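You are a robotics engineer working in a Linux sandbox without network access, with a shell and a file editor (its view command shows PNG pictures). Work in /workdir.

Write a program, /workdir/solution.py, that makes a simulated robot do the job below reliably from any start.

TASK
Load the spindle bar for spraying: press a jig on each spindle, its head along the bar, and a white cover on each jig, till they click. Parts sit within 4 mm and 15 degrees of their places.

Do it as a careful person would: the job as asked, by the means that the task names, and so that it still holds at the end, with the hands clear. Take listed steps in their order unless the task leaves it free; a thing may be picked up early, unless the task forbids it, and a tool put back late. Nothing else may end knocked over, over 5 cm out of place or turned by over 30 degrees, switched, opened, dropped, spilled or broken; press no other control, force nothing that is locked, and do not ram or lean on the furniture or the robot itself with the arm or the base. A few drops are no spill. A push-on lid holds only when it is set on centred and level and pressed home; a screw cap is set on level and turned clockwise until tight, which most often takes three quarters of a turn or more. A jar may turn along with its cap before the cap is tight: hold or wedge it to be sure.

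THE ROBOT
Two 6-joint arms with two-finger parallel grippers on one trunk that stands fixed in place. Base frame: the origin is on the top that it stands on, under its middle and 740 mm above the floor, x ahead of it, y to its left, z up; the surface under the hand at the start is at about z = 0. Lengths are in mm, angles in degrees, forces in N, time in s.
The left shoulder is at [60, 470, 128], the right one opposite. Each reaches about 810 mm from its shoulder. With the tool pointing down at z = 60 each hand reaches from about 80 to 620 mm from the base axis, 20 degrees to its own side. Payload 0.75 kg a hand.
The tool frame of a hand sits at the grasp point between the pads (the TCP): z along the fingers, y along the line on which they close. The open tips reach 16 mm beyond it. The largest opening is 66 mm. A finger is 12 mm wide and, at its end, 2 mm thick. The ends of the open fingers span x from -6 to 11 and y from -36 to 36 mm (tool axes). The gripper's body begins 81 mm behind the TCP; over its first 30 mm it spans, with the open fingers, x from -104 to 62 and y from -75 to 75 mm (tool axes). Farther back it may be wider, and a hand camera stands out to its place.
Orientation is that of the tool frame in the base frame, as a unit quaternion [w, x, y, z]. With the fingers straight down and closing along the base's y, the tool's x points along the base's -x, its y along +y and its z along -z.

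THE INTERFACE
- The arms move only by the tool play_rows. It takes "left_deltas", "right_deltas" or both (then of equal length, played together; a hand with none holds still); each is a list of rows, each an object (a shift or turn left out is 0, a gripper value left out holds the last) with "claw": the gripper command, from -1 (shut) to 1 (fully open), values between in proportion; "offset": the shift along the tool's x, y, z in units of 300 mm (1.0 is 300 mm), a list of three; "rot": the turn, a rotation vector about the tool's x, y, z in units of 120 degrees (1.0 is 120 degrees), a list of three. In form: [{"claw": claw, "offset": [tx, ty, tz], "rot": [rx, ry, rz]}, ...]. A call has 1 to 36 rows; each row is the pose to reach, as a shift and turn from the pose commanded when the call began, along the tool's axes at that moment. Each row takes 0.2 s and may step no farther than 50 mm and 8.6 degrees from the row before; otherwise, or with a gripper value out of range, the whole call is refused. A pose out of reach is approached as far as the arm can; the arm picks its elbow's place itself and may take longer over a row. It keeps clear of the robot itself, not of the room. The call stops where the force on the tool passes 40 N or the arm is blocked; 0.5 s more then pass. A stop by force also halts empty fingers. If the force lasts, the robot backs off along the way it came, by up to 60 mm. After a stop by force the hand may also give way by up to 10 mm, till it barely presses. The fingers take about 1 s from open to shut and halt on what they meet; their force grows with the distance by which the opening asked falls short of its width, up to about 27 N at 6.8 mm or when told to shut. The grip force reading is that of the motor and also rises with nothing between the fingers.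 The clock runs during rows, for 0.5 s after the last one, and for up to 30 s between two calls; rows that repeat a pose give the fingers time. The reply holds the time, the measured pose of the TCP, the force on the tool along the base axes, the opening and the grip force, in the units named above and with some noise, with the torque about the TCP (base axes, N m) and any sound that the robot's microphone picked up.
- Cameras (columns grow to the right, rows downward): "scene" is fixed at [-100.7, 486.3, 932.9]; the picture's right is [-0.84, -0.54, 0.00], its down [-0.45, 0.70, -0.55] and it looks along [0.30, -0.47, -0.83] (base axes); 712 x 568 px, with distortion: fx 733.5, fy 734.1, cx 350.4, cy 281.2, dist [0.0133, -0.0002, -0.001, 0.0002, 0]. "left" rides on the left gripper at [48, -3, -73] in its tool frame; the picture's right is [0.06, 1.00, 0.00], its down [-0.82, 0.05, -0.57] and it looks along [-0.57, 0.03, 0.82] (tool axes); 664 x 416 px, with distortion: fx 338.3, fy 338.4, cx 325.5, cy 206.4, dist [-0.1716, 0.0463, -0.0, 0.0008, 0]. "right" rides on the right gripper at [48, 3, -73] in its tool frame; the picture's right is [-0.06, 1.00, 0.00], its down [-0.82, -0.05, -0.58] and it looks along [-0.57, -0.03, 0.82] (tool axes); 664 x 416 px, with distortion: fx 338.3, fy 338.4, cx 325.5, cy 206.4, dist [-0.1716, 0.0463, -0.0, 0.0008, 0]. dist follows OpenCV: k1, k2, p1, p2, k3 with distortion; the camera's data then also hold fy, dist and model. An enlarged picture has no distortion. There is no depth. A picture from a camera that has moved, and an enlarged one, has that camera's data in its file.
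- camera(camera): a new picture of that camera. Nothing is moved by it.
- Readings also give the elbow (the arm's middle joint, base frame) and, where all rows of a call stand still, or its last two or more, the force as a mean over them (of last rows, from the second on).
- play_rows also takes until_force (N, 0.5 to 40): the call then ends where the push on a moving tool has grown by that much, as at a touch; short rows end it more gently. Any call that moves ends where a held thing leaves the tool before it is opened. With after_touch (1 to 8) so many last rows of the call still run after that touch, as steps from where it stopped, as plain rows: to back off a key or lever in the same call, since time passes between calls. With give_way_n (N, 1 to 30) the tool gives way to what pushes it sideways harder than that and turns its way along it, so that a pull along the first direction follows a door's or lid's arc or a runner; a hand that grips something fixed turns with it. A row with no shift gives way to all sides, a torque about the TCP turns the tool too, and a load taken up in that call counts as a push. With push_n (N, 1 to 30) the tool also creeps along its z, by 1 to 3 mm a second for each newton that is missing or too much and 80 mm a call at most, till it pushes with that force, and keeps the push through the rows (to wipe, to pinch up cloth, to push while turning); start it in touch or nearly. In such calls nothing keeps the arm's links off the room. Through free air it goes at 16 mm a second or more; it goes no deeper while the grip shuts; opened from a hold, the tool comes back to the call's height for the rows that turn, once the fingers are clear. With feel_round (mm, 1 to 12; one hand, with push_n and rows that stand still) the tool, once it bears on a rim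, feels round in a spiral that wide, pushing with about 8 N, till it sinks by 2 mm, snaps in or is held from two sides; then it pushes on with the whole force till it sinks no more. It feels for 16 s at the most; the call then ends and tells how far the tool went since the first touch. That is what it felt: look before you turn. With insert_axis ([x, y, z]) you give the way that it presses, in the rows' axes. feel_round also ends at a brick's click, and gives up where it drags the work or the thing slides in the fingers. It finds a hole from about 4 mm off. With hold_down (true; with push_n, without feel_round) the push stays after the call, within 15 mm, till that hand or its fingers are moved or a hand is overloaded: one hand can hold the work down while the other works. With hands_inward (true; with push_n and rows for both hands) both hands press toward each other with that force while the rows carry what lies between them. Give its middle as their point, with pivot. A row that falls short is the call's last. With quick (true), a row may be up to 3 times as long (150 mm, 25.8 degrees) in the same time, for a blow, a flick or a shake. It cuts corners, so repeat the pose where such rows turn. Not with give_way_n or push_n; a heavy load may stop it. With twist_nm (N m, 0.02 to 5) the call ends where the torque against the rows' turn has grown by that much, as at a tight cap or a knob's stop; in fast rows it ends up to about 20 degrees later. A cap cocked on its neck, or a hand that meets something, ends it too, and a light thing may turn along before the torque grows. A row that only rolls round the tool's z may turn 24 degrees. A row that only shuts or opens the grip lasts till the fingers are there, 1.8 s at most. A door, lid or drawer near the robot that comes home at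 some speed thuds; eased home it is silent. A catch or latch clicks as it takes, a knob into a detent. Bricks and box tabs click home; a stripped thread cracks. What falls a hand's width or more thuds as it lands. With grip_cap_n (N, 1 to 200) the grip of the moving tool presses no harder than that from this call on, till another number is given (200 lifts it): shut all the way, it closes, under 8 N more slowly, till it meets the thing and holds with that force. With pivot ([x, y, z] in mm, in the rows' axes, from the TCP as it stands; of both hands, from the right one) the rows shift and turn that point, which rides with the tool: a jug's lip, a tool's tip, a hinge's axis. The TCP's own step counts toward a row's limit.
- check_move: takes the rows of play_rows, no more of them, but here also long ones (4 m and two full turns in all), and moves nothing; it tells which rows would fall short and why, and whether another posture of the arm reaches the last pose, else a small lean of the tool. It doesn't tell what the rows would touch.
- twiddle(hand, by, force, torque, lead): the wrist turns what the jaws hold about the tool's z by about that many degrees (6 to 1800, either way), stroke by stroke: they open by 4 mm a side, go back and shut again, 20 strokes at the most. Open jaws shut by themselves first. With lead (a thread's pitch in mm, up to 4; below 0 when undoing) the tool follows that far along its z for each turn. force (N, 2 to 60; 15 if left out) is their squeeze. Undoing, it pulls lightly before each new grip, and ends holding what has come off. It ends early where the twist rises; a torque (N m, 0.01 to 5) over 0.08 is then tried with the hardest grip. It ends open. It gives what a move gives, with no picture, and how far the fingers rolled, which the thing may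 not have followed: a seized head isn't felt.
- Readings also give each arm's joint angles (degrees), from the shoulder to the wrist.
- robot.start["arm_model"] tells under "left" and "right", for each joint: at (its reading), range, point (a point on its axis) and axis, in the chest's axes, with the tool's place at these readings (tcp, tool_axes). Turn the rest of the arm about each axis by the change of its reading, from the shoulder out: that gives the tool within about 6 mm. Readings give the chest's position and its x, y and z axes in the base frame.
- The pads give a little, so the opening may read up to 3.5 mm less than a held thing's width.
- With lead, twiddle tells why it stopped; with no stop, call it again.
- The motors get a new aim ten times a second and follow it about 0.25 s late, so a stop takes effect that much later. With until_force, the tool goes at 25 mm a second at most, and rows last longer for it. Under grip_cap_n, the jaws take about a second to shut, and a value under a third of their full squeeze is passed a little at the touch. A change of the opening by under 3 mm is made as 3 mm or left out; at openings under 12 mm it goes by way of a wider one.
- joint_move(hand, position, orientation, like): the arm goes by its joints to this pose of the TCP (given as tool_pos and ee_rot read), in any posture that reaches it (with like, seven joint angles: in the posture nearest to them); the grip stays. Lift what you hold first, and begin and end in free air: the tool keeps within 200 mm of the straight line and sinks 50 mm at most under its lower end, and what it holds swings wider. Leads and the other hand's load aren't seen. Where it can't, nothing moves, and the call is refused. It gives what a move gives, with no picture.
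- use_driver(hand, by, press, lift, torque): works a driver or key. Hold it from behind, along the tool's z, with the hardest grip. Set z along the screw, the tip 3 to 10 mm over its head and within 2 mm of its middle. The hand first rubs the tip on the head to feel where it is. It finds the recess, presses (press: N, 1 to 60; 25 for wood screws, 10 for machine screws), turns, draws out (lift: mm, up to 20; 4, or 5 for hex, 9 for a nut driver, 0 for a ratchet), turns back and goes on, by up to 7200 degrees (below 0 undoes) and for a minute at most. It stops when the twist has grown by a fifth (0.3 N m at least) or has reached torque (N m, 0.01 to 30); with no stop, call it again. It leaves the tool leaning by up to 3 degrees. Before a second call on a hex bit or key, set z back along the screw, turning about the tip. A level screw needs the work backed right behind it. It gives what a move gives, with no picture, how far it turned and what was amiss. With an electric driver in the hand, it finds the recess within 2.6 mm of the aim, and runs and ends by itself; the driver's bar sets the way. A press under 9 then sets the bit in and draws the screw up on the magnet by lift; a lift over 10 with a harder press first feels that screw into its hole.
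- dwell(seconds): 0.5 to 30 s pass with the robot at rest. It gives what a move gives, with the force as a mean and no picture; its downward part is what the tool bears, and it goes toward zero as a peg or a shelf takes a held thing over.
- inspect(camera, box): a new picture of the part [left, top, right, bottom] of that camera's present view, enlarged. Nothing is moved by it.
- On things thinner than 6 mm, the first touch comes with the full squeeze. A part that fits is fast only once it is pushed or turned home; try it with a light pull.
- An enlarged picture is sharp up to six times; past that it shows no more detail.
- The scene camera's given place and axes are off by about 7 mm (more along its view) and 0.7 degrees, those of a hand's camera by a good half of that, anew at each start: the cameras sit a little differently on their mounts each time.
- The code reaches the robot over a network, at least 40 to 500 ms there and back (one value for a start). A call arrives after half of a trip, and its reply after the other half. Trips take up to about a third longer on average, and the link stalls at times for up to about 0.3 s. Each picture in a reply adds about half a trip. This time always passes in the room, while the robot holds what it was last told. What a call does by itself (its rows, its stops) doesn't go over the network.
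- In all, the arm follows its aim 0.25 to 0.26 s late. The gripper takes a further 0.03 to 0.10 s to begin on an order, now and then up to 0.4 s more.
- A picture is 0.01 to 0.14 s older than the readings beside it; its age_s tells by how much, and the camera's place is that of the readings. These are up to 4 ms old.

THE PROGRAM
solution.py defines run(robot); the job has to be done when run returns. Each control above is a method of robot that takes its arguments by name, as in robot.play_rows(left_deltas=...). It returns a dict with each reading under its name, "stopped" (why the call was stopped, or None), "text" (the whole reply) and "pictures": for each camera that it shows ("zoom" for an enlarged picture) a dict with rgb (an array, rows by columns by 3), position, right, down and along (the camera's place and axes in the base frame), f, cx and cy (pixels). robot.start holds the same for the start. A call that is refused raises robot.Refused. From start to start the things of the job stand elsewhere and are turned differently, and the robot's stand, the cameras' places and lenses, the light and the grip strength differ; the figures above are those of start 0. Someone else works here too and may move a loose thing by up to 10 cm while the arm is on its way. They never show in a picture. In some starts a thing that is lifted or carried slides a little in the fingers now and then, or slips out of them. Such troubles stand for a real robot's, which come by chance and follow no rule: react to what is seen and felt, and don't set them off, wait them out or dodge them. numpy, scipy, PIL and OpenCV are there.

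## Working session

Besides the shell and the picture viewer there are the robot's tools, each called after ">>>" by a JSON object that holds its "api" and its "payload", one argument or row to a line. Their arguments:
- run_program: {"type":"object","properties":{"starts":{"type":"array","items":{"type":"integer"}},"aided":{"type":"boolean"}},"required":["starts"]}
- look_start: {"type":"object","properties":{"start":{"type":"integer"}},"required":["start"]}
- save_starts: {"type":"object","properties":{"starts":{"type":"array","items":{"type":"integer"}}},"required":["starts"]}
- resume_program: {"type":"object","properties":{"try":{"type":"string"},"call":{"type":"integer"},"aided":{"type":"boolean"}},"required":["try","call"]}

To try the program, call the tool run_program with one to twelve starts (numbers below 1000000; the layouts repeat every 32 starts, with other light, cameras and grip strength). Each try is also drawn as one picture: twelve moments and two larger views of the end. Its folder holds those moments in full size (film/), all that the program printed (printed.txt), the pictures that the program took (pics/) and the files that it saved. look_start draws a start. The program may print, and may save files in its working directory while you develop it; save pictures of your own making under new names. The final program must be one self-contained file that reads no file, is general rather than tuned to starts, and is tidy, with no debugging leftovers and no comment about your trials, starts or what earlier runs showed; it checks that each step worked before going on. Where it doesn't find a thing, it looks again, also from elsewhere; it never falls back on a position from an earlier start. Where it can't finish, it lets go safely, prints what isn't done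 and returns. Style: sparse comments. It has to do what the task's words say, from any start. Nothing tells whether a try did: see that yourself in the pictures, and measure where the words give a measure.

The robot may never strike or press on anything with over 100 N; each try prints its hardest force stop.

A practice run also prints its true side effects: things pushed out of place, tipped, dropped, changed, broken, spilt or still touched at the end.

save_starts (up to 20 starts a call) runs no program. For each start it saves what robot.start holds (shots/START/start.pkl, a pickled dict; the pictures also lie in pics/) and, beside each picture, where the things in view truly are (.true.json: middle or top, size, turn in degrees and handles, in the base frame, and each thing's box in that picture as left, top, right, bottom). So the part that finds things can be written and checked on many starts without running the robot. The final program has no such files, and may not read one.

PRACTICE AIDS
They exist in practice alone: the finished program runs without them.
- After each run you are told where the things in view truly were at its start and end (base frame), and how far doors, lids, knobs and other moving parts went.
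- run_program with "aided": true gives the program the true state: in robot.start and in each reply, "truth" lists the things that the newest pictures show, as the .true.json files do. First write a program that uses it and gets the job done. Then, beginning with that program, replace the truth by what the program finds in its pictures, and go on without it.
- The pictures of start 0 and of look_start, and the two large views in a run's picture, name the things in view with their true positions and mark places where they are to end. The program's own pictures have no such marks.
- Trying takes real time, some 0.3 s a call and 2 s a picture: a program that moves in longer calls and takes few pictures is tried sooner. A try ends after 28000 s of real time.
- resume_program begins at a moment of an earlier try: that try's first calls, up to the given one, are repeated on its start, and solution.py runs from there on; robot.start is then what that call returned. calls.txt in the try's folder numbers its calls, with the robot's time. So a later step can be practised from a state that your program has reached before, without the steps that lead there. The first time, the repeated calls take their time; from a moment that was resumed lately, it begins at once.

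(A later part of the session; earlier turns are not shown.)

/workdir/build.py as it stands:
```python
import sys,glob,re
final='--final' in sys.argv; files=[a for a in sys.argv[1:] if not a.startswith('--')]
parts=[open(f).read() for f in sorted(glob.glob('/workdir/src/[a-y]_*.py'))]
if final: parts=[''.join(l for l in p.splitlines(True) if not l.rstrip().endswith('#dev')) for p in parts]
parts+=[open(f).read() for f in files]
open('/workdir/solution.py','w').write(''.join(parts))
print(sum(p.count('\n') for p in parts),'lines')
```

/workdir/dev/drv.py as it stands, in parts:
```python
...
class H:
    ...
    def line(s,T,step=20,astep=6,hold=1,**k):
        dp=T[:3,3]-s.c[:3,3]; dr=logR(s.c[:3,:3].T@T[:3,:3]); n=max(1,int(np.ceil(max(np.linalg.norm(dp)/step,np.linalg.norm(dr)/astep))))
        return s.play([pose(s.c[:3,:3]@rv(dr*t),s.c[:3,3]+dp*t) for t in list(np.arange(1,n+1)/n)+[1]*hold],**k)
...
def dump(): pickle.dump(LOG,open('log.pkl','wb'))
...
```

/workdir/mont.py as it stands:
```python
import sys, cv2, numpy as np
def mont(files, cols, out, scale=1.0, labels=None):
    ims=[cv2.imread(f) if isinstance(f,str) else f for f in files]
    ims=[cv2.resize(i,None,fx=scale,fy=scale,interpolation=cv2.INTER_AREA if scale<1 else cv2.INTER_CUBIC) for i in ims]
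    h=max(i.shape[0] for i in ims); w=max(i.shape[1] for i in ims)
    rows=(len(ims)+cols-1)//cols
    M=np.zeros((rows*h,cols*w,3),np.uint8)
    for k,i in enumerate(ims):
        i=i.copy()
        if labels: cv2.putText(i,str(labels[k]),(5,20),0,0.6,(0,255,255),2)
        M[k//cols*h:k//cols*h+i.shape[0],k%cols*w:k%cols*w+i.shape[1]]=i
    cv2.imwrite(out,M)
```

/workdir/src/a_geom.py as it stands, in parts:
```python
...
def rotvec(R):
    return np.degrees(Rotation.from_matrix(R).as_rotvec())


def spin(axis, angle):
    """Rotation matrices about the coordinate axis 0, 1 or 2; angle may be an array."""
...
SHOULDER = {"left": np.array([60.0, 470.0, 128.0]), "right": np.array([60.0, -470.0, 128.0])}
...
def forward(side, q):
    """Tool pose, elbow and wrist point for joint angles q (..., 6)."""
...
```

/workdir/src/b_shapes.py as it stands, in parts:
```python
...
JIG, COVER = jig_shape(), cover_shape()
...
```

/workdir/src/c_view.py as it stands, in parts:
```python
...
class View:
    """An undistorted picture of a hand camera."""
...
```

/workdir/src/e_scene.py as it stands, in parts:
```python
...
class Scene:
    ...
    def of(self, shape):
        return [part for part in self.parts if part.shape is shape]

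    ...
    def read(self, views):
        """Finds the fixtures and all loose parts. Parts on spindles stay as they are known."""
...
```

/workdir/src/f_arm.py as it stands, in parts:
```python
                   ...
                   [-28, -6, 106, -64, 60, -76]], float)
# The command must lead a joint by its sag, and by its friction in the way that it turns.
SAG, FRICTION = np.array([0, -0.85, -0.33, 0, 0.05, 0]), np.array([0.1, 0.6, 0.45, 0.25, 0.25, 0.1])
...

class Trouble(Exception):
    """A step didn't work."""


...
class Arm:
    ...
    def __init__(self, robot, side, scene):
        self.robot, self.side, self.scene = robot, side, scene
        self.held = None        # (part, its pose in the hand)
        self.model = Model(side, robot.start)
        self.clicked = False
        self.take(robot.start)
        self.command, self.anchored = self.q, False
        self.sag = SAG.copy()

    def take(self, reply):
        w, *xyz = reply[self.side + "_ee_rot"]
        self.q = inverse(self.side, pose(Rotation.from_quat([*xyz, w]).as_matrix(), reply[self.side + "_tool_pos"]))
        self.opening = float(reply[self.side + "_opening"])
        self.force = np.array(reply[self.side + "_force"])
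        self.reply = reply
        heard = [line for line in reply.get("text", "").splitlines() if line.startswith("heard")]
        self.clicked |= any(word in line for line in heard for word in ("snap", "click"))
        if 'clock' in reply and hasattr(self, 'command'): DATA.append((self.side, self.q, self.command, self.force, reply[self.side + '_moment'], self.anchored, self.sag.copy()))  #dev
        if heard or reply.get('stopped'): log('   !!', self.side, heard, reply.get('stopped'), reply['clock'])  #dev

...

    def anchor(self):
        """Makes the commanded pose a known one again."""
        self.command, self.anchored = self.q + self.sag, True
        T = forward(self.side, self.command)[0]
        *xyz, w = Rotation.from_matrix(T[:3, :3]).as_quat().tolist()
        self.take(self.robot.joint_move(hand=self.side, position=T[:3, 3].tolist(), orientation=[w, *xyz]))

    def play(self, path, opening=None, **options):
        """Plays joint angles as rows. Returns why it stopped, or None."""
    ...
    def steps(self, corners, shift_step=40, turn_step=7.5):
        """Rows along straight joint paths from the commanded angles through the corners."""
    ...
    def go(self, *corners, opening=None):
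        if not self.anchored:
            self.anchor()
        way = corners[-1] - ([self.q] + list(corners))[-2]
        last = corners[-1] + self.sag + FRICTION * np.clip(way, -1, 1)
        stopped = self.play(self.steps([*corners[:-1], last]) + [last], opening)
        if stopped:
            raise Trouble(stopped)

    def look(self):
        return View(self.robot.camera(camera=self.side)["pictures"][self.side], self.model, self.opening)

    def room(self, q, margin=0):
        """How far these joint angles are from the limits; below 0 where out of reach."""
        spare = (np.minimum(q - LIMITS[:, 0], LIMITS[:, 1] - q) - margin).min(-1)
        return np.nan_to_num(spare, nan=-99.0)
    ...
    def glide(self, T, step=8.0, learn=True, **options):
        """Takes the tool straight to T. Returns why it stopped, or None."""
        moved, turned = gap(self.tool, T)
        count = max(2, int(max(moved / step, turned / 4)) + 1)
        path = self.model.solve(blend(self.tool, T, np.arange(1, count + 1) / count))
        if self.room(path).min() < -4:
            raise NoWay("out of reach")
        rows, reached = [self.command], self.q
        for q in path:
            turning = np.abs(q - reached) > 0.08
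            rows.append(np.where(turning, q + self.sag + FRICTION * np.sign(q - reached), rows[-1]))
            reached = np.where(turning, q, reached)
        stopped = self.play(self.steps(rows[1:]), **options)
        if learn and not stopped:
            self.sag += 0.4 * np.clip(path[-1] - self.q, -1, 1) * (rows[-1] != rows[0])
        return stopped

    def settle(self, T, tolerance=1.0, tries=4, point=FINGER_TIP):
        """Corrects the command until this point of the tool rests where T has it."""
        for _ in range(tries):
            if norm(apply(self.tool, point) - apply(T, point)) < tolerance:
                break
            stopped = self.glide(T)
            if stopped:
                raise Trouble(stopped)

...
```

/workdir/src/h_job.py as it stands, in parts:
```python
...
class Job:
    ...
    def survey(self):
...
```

```bash
cd /workdir && ls runs/015_start8 && cat > t.py <<'E'
exec(open('/workdir/dev/load.py').read())
D=pickle.load(open('runs/015_start8/data.pkl','rb'))
rows=[]
for side,q,c,F,M,anch,sag in D:
    if not anch: continue
    T=forward(side,q)[0]; Ts=forward(side,q+0.01*np.eye(6))[0]
    Jv=(Ts[:,:3,3]-T[:3,3])/np.radians(.01)/1000; Jw=np.array([rotvec(t[:3,:3]@T[:3,:3].T) for t in Ts])/.01
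    tau=-(Jv@F+Jw@np.array(M)); rows.append(np.r_[c-q,tau,q,side=='left'])
R=np.array(rows); print(R.shape)
for j in range(6):
    for s in (0,1):
        r=R[R[:,18]==s]; A=np.c_[r[:,6+j],np.ones(len(r))]; x=np.linalg.lstsq(A,r[:,j],rcond=None)[0]; print(j,s,x,np.std(r[:,j]-A@x).round(3),np.std(r[:,j]).round(3),'tau pct',np.percentile(r[:,6+j],[5,25,50,75,95]))
im=np.full((600,1500,3),255,np.uint8)
for j in range(6):
    ox,oy=250+500*(j%3),150+300*(j//3); cv2.line(im,(ox-200,oy),(ox+200,oy),(0,0,0)); cv2.line(im,(ox,oy-140),(ox,oy+140),(0,0,0))
    k=[40,20,40,150,150,300][j]
    for r in R: cv2.circle(im,(int(ox+k*r[6+j]),int(oy-60*r[j])),2,(255,0,0) if r[18] else (0,0,255),-1)
cv2.imwrite('v/a.png',im)
E
python t.py
```

```text
calls.txt
data.pkl
film
film.png
log.txt
pics
printed.txt
shots0.jpg
shots1.jpg
shots2.jpg
shots3.jpg
solution.py
(264, 19)
0 0 [ 0.12 -0.01] 0.21 0.216 tau pct [-0.62 -0.17  0.06  0.33  0.66]
0 1 [-0.  0.] 0.176 0.176 tau pct [-0.46 -0.18 -0.03  0.15  0.6 ]
1 0 [ 0.27 -0.85] 0.683 0.816 tau pct [-1.02 -0.49  0.07  0.58  2.49]
1 1 [ 0.26 -0.81] 0.569 0.765 tau pct [-1.07 -0.28  0.25  0.75  3.58]
2 0 [ 0.31 -0.36] 0.388 0.568 tau pct [-1.74 -0.79  0.22  0.87  2.25]
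2 1 [ 0.26 -0.36] 0.267 0.409 tau pct [-1.23 -0.36  0.44  0.82  2.09]
3 0 [ 0.44 -0.01] 0.354 0.381 tau pct [-0.26 -0.09  0.06  0.18  0.49]
3 1 [0.56 0.03] 0.367 0.445 tau pct [-0.57 -0.2  -0.03  0.1   0.27]
4 0 [ 0.09 -0.05] 0.358 0.367 tau pct [-1.45 -0.63  0.01  0.41  1.27]
4 1 [ 0.19 -0.07] 0.279 0.312 tau pct [-1.4  -0.41 -0.05  0.32  1.17]
5 0 [ 0.41 -0.  ] 0.329 0.33 tau pct [-0.05 -0.02 -0.01  0.02  0.05]
5 1 [ 0.83 -0.05] 0.302 0.303 tau pct [-0.05 -0.02 -0.    0.02  0.05]
```

View /workdir/v/a.png

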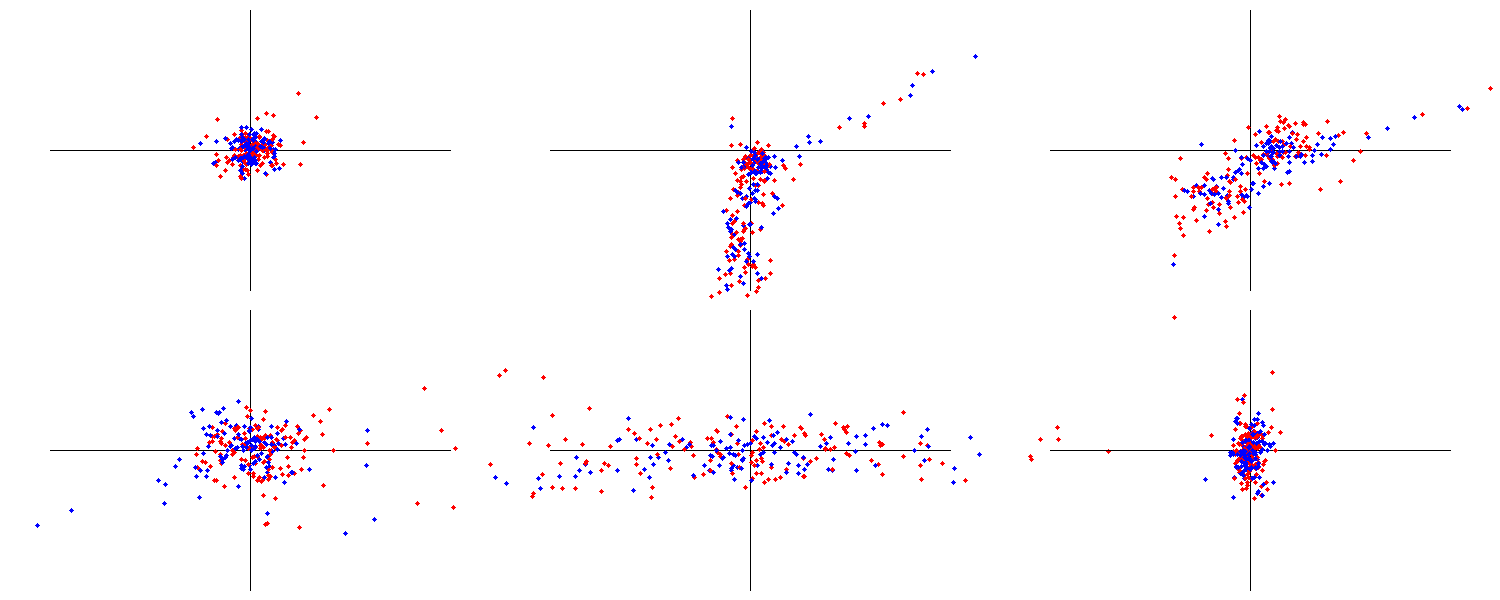

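View /workdir/runs/015_start8/shots2.jpg

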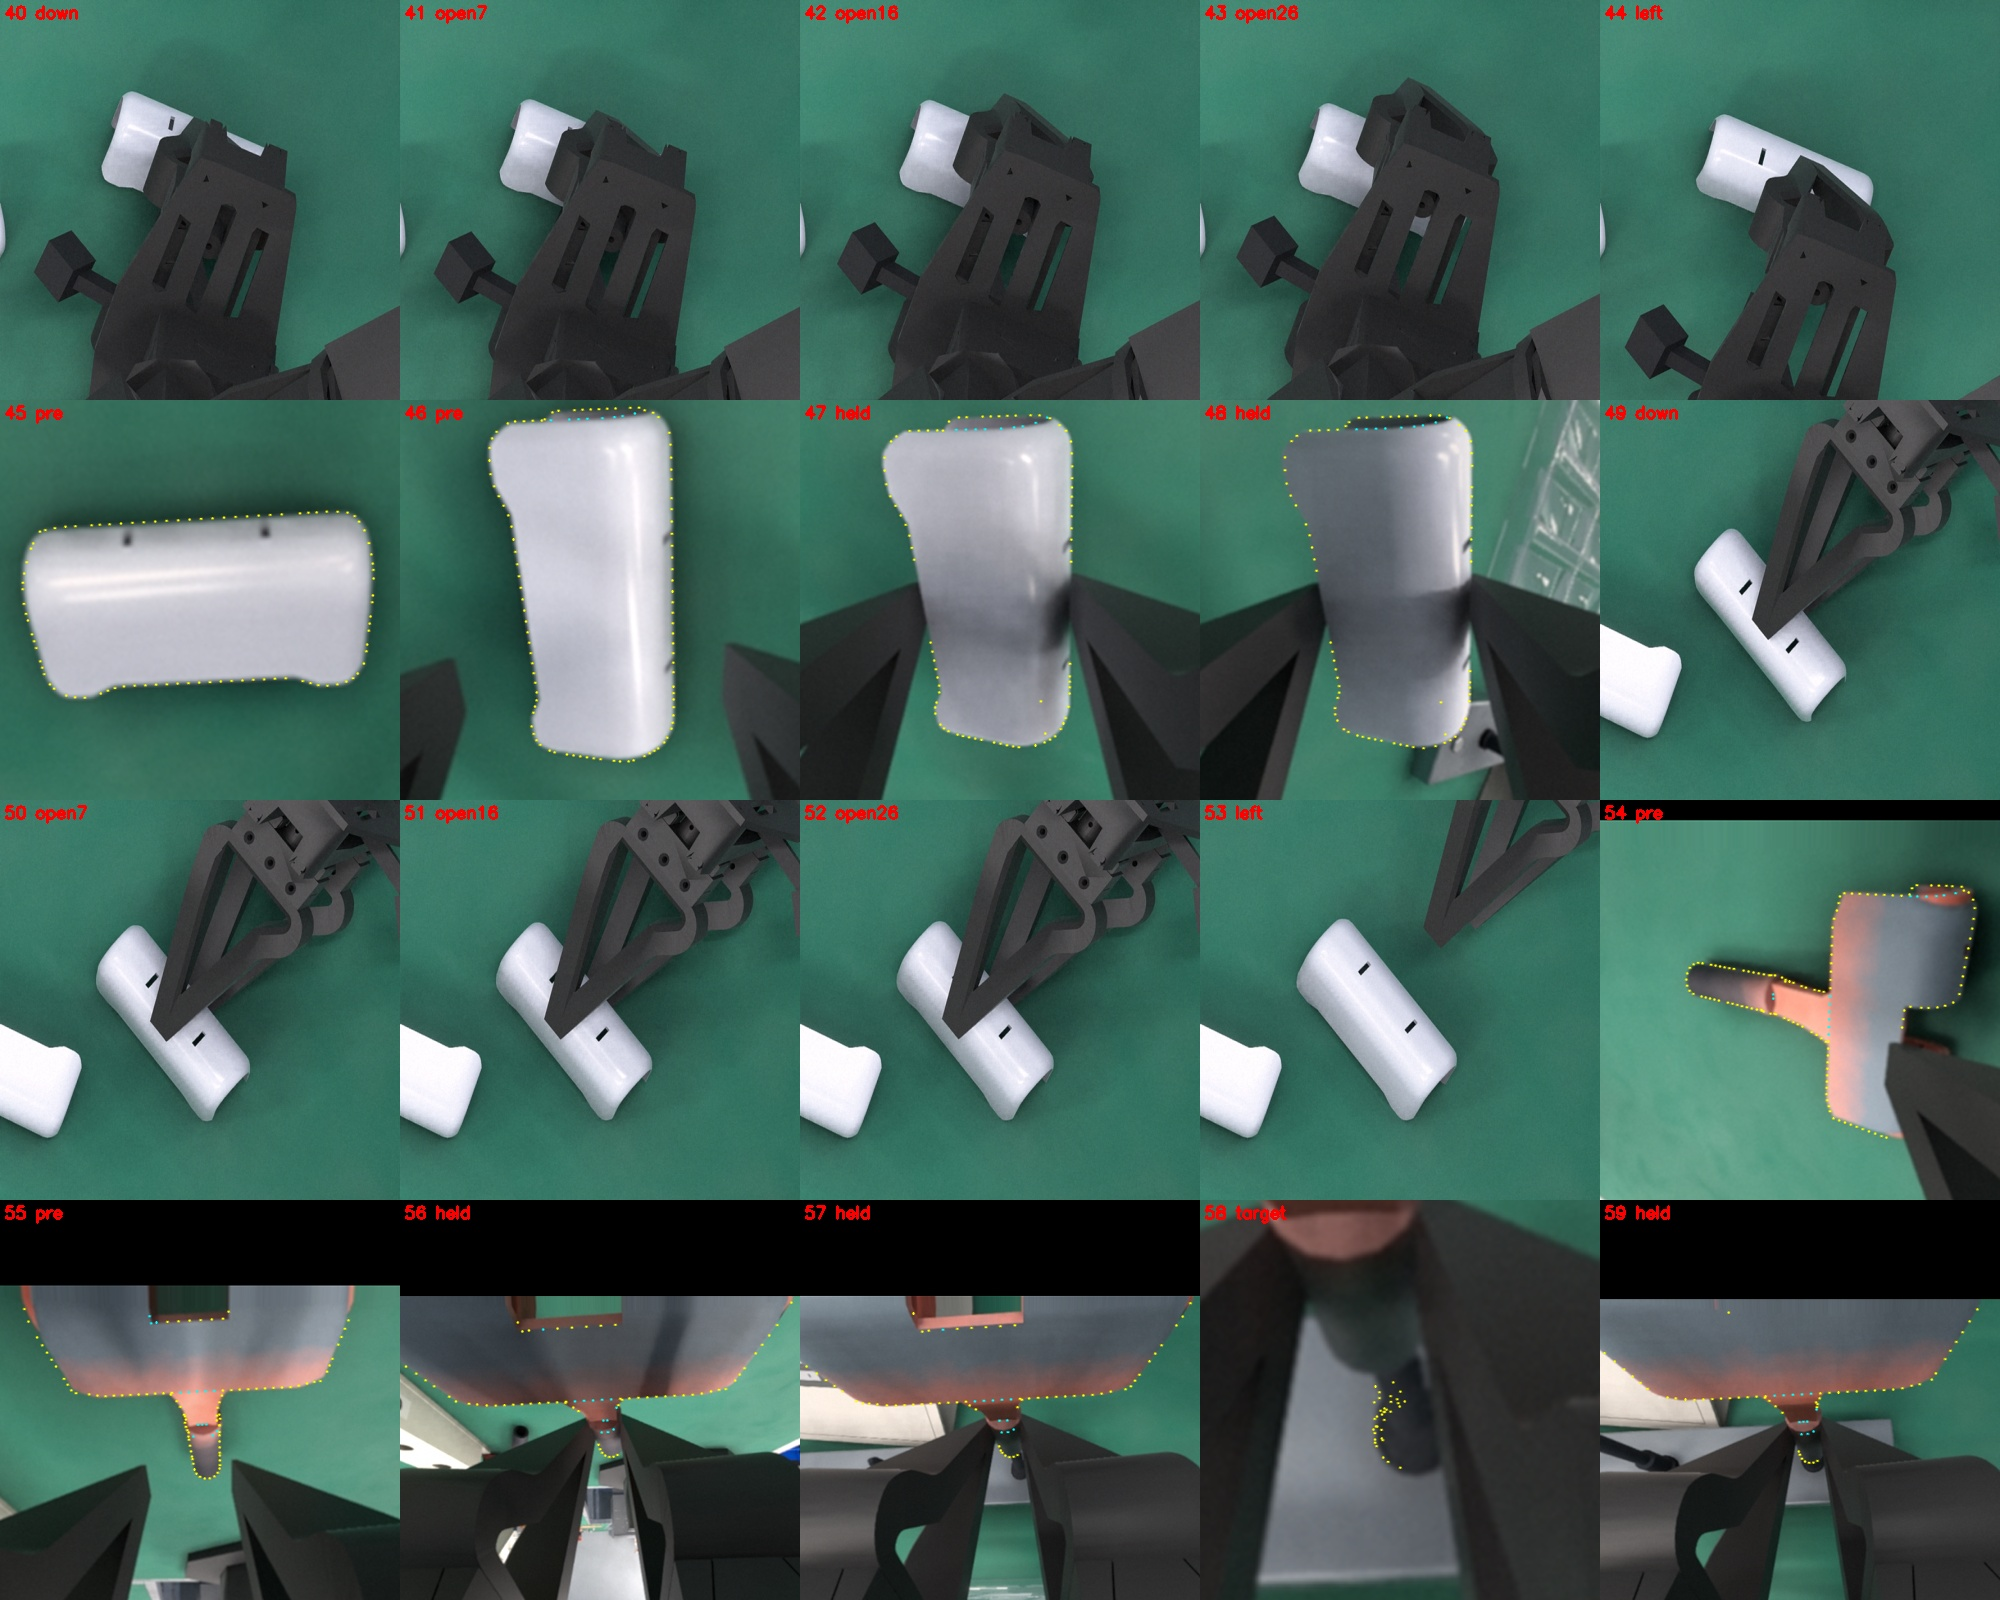

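```bash
cd /workdir && cat > t.py <<'E'
exec(open('/workdir/dev/load.py').read())
D=pickle.load(open('runs/015_start8/data.pkl','rb'))
rows=[]; last={}
for side,q,c,F,M,anch,sag in D:
    if side in last and anch:
        T,el,wr=forward(side,q); sh=SHOULDER[side]; u=np.array([np.cos(np.radians(q[0])),np.sin(np.radians(q[0])),0])
        rows.append(np.r_[c-q,q-last[side],(el-sh)@u,(wr-sh)@u,(T[:3,3]-sh)@u,F[2],side=='left'])
    last[side]=q
R=np.array(rows); R=R[R[:,15]<4]
im=np.full((800,1500,3),255,np.uint8)
for j in range(6):
    ox,oy=50+500*(j%3),120+400*(j//3); cv2.line(im,(ox,oy),(ox+400,oy),(0,0,0)); cv2.line(im,(ox,oy-100),(ox,oy+240),(0,0,0))
    for t in (-2,-1,1): cv2.line(im,(ox,oy-90*t),(ox+400,oy-90*t),(220,220,220))
    load=[R[:,13],.35*R[:,12]+.45*R[:,13]+.2*R[:,14],.7*(R[:,13]-R[:,12])+.3*(R[:,14]-R[:,12]),R[:,13],R[:,13],R[:,13]][j]
    for r,l in zip(R,load):
        if abs(r[6+j])>.15: cv2.circle(im,(int(ox+.7*l),int(oy-90*r[j])),2 if abs(r[6+j])<1.5 else 4,(255,0,0) if r[6+j]>0 else (0,0,255),-1 if r[16] else 1)
    for sg in (1,-1):
        k=R[:,6+j]*sg>1; A=np.c_[load[k]/1000,np.ones(k.sum())]; x=np.linalg.lstsq(A,R[k,j],rcond=None)[0]; print(j,sg,k.sum(),x,np.std(R[k,j]-A@x).round(2),np.std(R[k,j]).round(2))
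cv2.imwrite('v/a.png',im)
E
python t.py
```

```text
0 1 31 [-0.01  0.07] 0.2 0.2
0 -1 35 [ 0.58 -0.31] 0.14 0.16
1 1 59 [-0.24 -0.13] 0.23 0.23
1 -1 43 [-4.63  0.03] 0.51 0.75
2 1 52 [-0.88  0.18] 0.23 0.24
2 -1 47 [-0.15 -0.78] 0.55 0.55
3 1 37 [ 0.71 -0.04] 0.25 0.26
3 -1 48 [ 0.43 -0.34] 0.36 0.36
4 1 41 [0.46 0.13] 0.26 0.27
4 -1 57 [ 0.02 -0.18] 0.26 0.26
5 1 54 [ 0.57 -0.06] 0.32 0.32
5 -1 50 [-0.11 -0.18] 0.27 0.27
```

View /workdir/v/a.png

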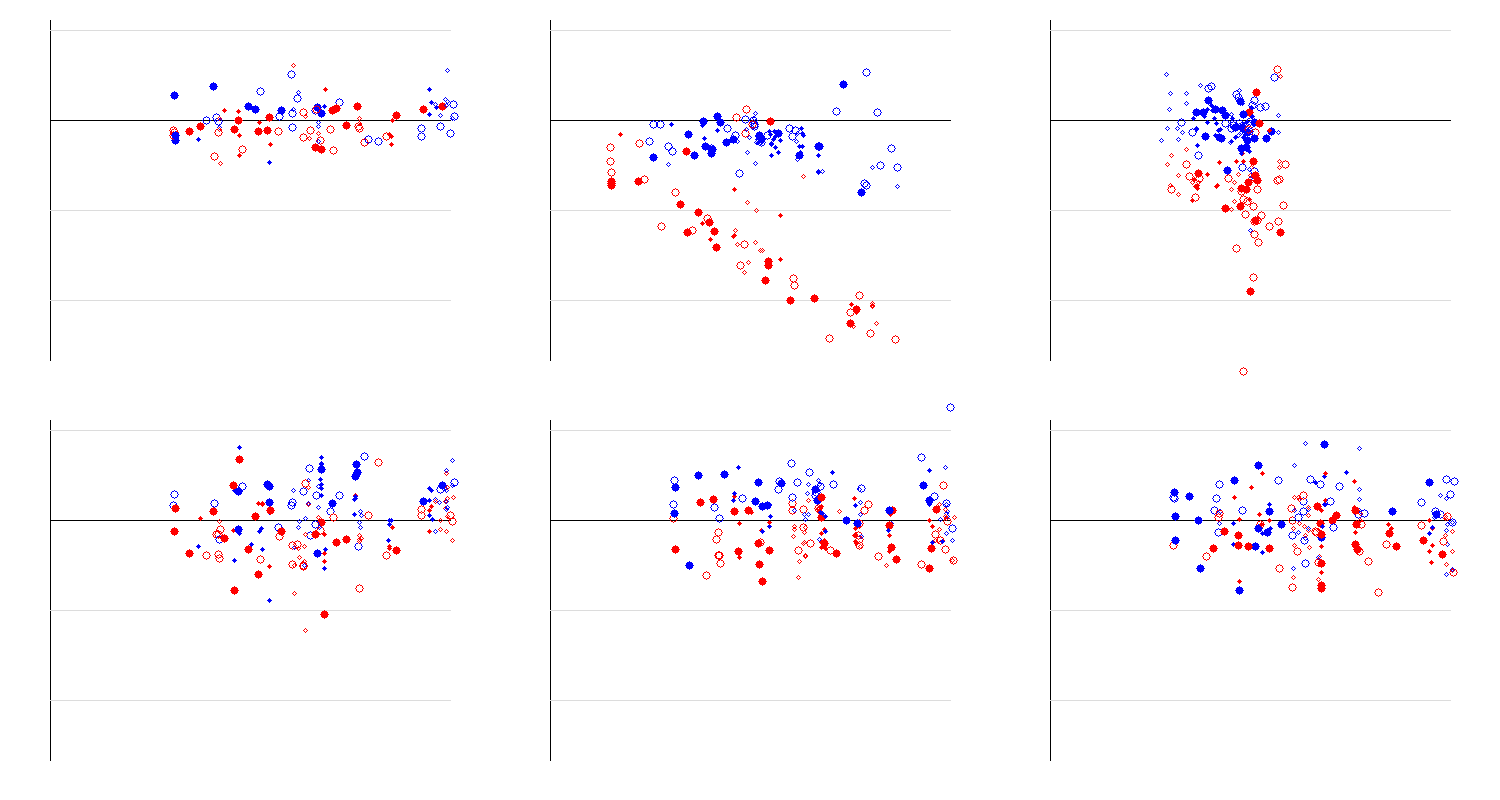

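```bash
cd /workdir && python - <<'E'
p='/workdir/src/f_arm.py'; s=open(p).read()
a=s.index("# The command must lead a joint"); b=s.index("class Trouble")
s=s[:a]+'''# The joints have friction and are soft: the command must lead them, turning backward and forward, and more under a load.
LEADS = np.array([[-0.12, -0.15, 0, -0.2, -0.18, -0.2], [0.08, -0.2, 0, 0.2, 0.25, 0.15]])
LIFT_LEADS = np.array([[0, 0, 0], [1.75, 2.25, 1], [-3.3, 2.3, 1], [0, 0, 0], [0, 0, 0], [0, 0, 0]])     # per metre of reach
GIVE = np.array([0.2, 0.2, 0.2, 0.7, 0.7, 0.7])     # per N m


'''+s[b:]
s=s.replace("        self.sag = SAG.copy()\n","        self.leads = LEADS.copy()\n")
s=s.replace(", self.anchored, self.sag.copy()))",", self.anchored, 0))")
s=s.replace('''    def anchor(self):
        """Makes the commanded pose a known one again."""
        self.command, self.anchored = self.q + self.sag, True
''','''    def lead(self, q, way):
        """By how much the command must lead joints that turn this way (-1 to 1)."""
        tool, elbow, wrist = forward(self.side, q)
        reach = (np.array([elbow, wrist, tool[:3, 3]]) - SHOULDER[self.side]) @ spin(2, q[0])[:, 0] / 1000
        return (1 - way) / 2 * (self.leads[0] - LIFT_LEADS @ reach) + (1 + way) / 2 * self.leads[1]

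    def anchor(self):
        """Makes the commanded pose a known one again."""
        self.command, self.anchored = self.q + self.lead(self.q, 0), True
''')
s=s.replace("last = corners[-1] + self.sag + FRICTION * np.clip(way, -1, 1)","last = corners[-1] + self.lead(corners[-1], np.clip(way, -1, 1))")
a=s.index("        rows, reached = [self.command], self.q"); b=s.index("    def settle")
s=s[:a]+'''        if not self.anchored:
            self.anchor()
        rows, reached, way = [self.command], self.q, np.zeros(6)
        for q in path:
            turning = np.abs(q - reached) > 0.08
            way = np.where(turning, np.sign(q - reached), way)
            rows.append(np.where(turning, q + self.lead(q, way), rows[-1]))
            reached = np.where(turning, q, reached)
        stopped = self.play(self.steps(rows[1:]), **options)
        if learn and not stopped:
            self.leads += 0.4 * np.clip(path[-1] - self.q, -1, 1) * [way < 0, way > 0] - 0.05 * (self.leads - LEADS)
        return stopped

'''+s[b:]
open(p,'w').write(s)
E
cat > exp/survey2.py <<'E'
def run(robot):
    job=Job(robot); raw=[]
    for a in job.arms:
        def look(a=a):
            p=robot.camera(camera=a.side)['pictures'][a.side]; raw.append((a.side,p,a.opening,None)); return View(p,a.model,a.opening)
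        a.look=look
    try: job.survey()
    finally: pickle.dump((robot.start,raw),open('log.pkl','wb'))
    sc=job.scene
    pickle.dump(dict(key=robot.start['left_tool_pos'],fix=(sc.bar,sc.rack,sc.tray,sc.leaflet),parts=[(p.shape is JIG,p.pose) for p in sc.parts],level=job.arms[0].model.level,errors={a.side:a.model.errors for a in job.arms}),open('cache.pkl','wb'))
    pickle.dump(DATA,open('data.pkl','wb'))
    print(len(raw),len(sc.of(JIG)),len(sc.of(COVER)))
E
python build.py exp/base.py exp/survey2.py
```

```text
1437 lines
```

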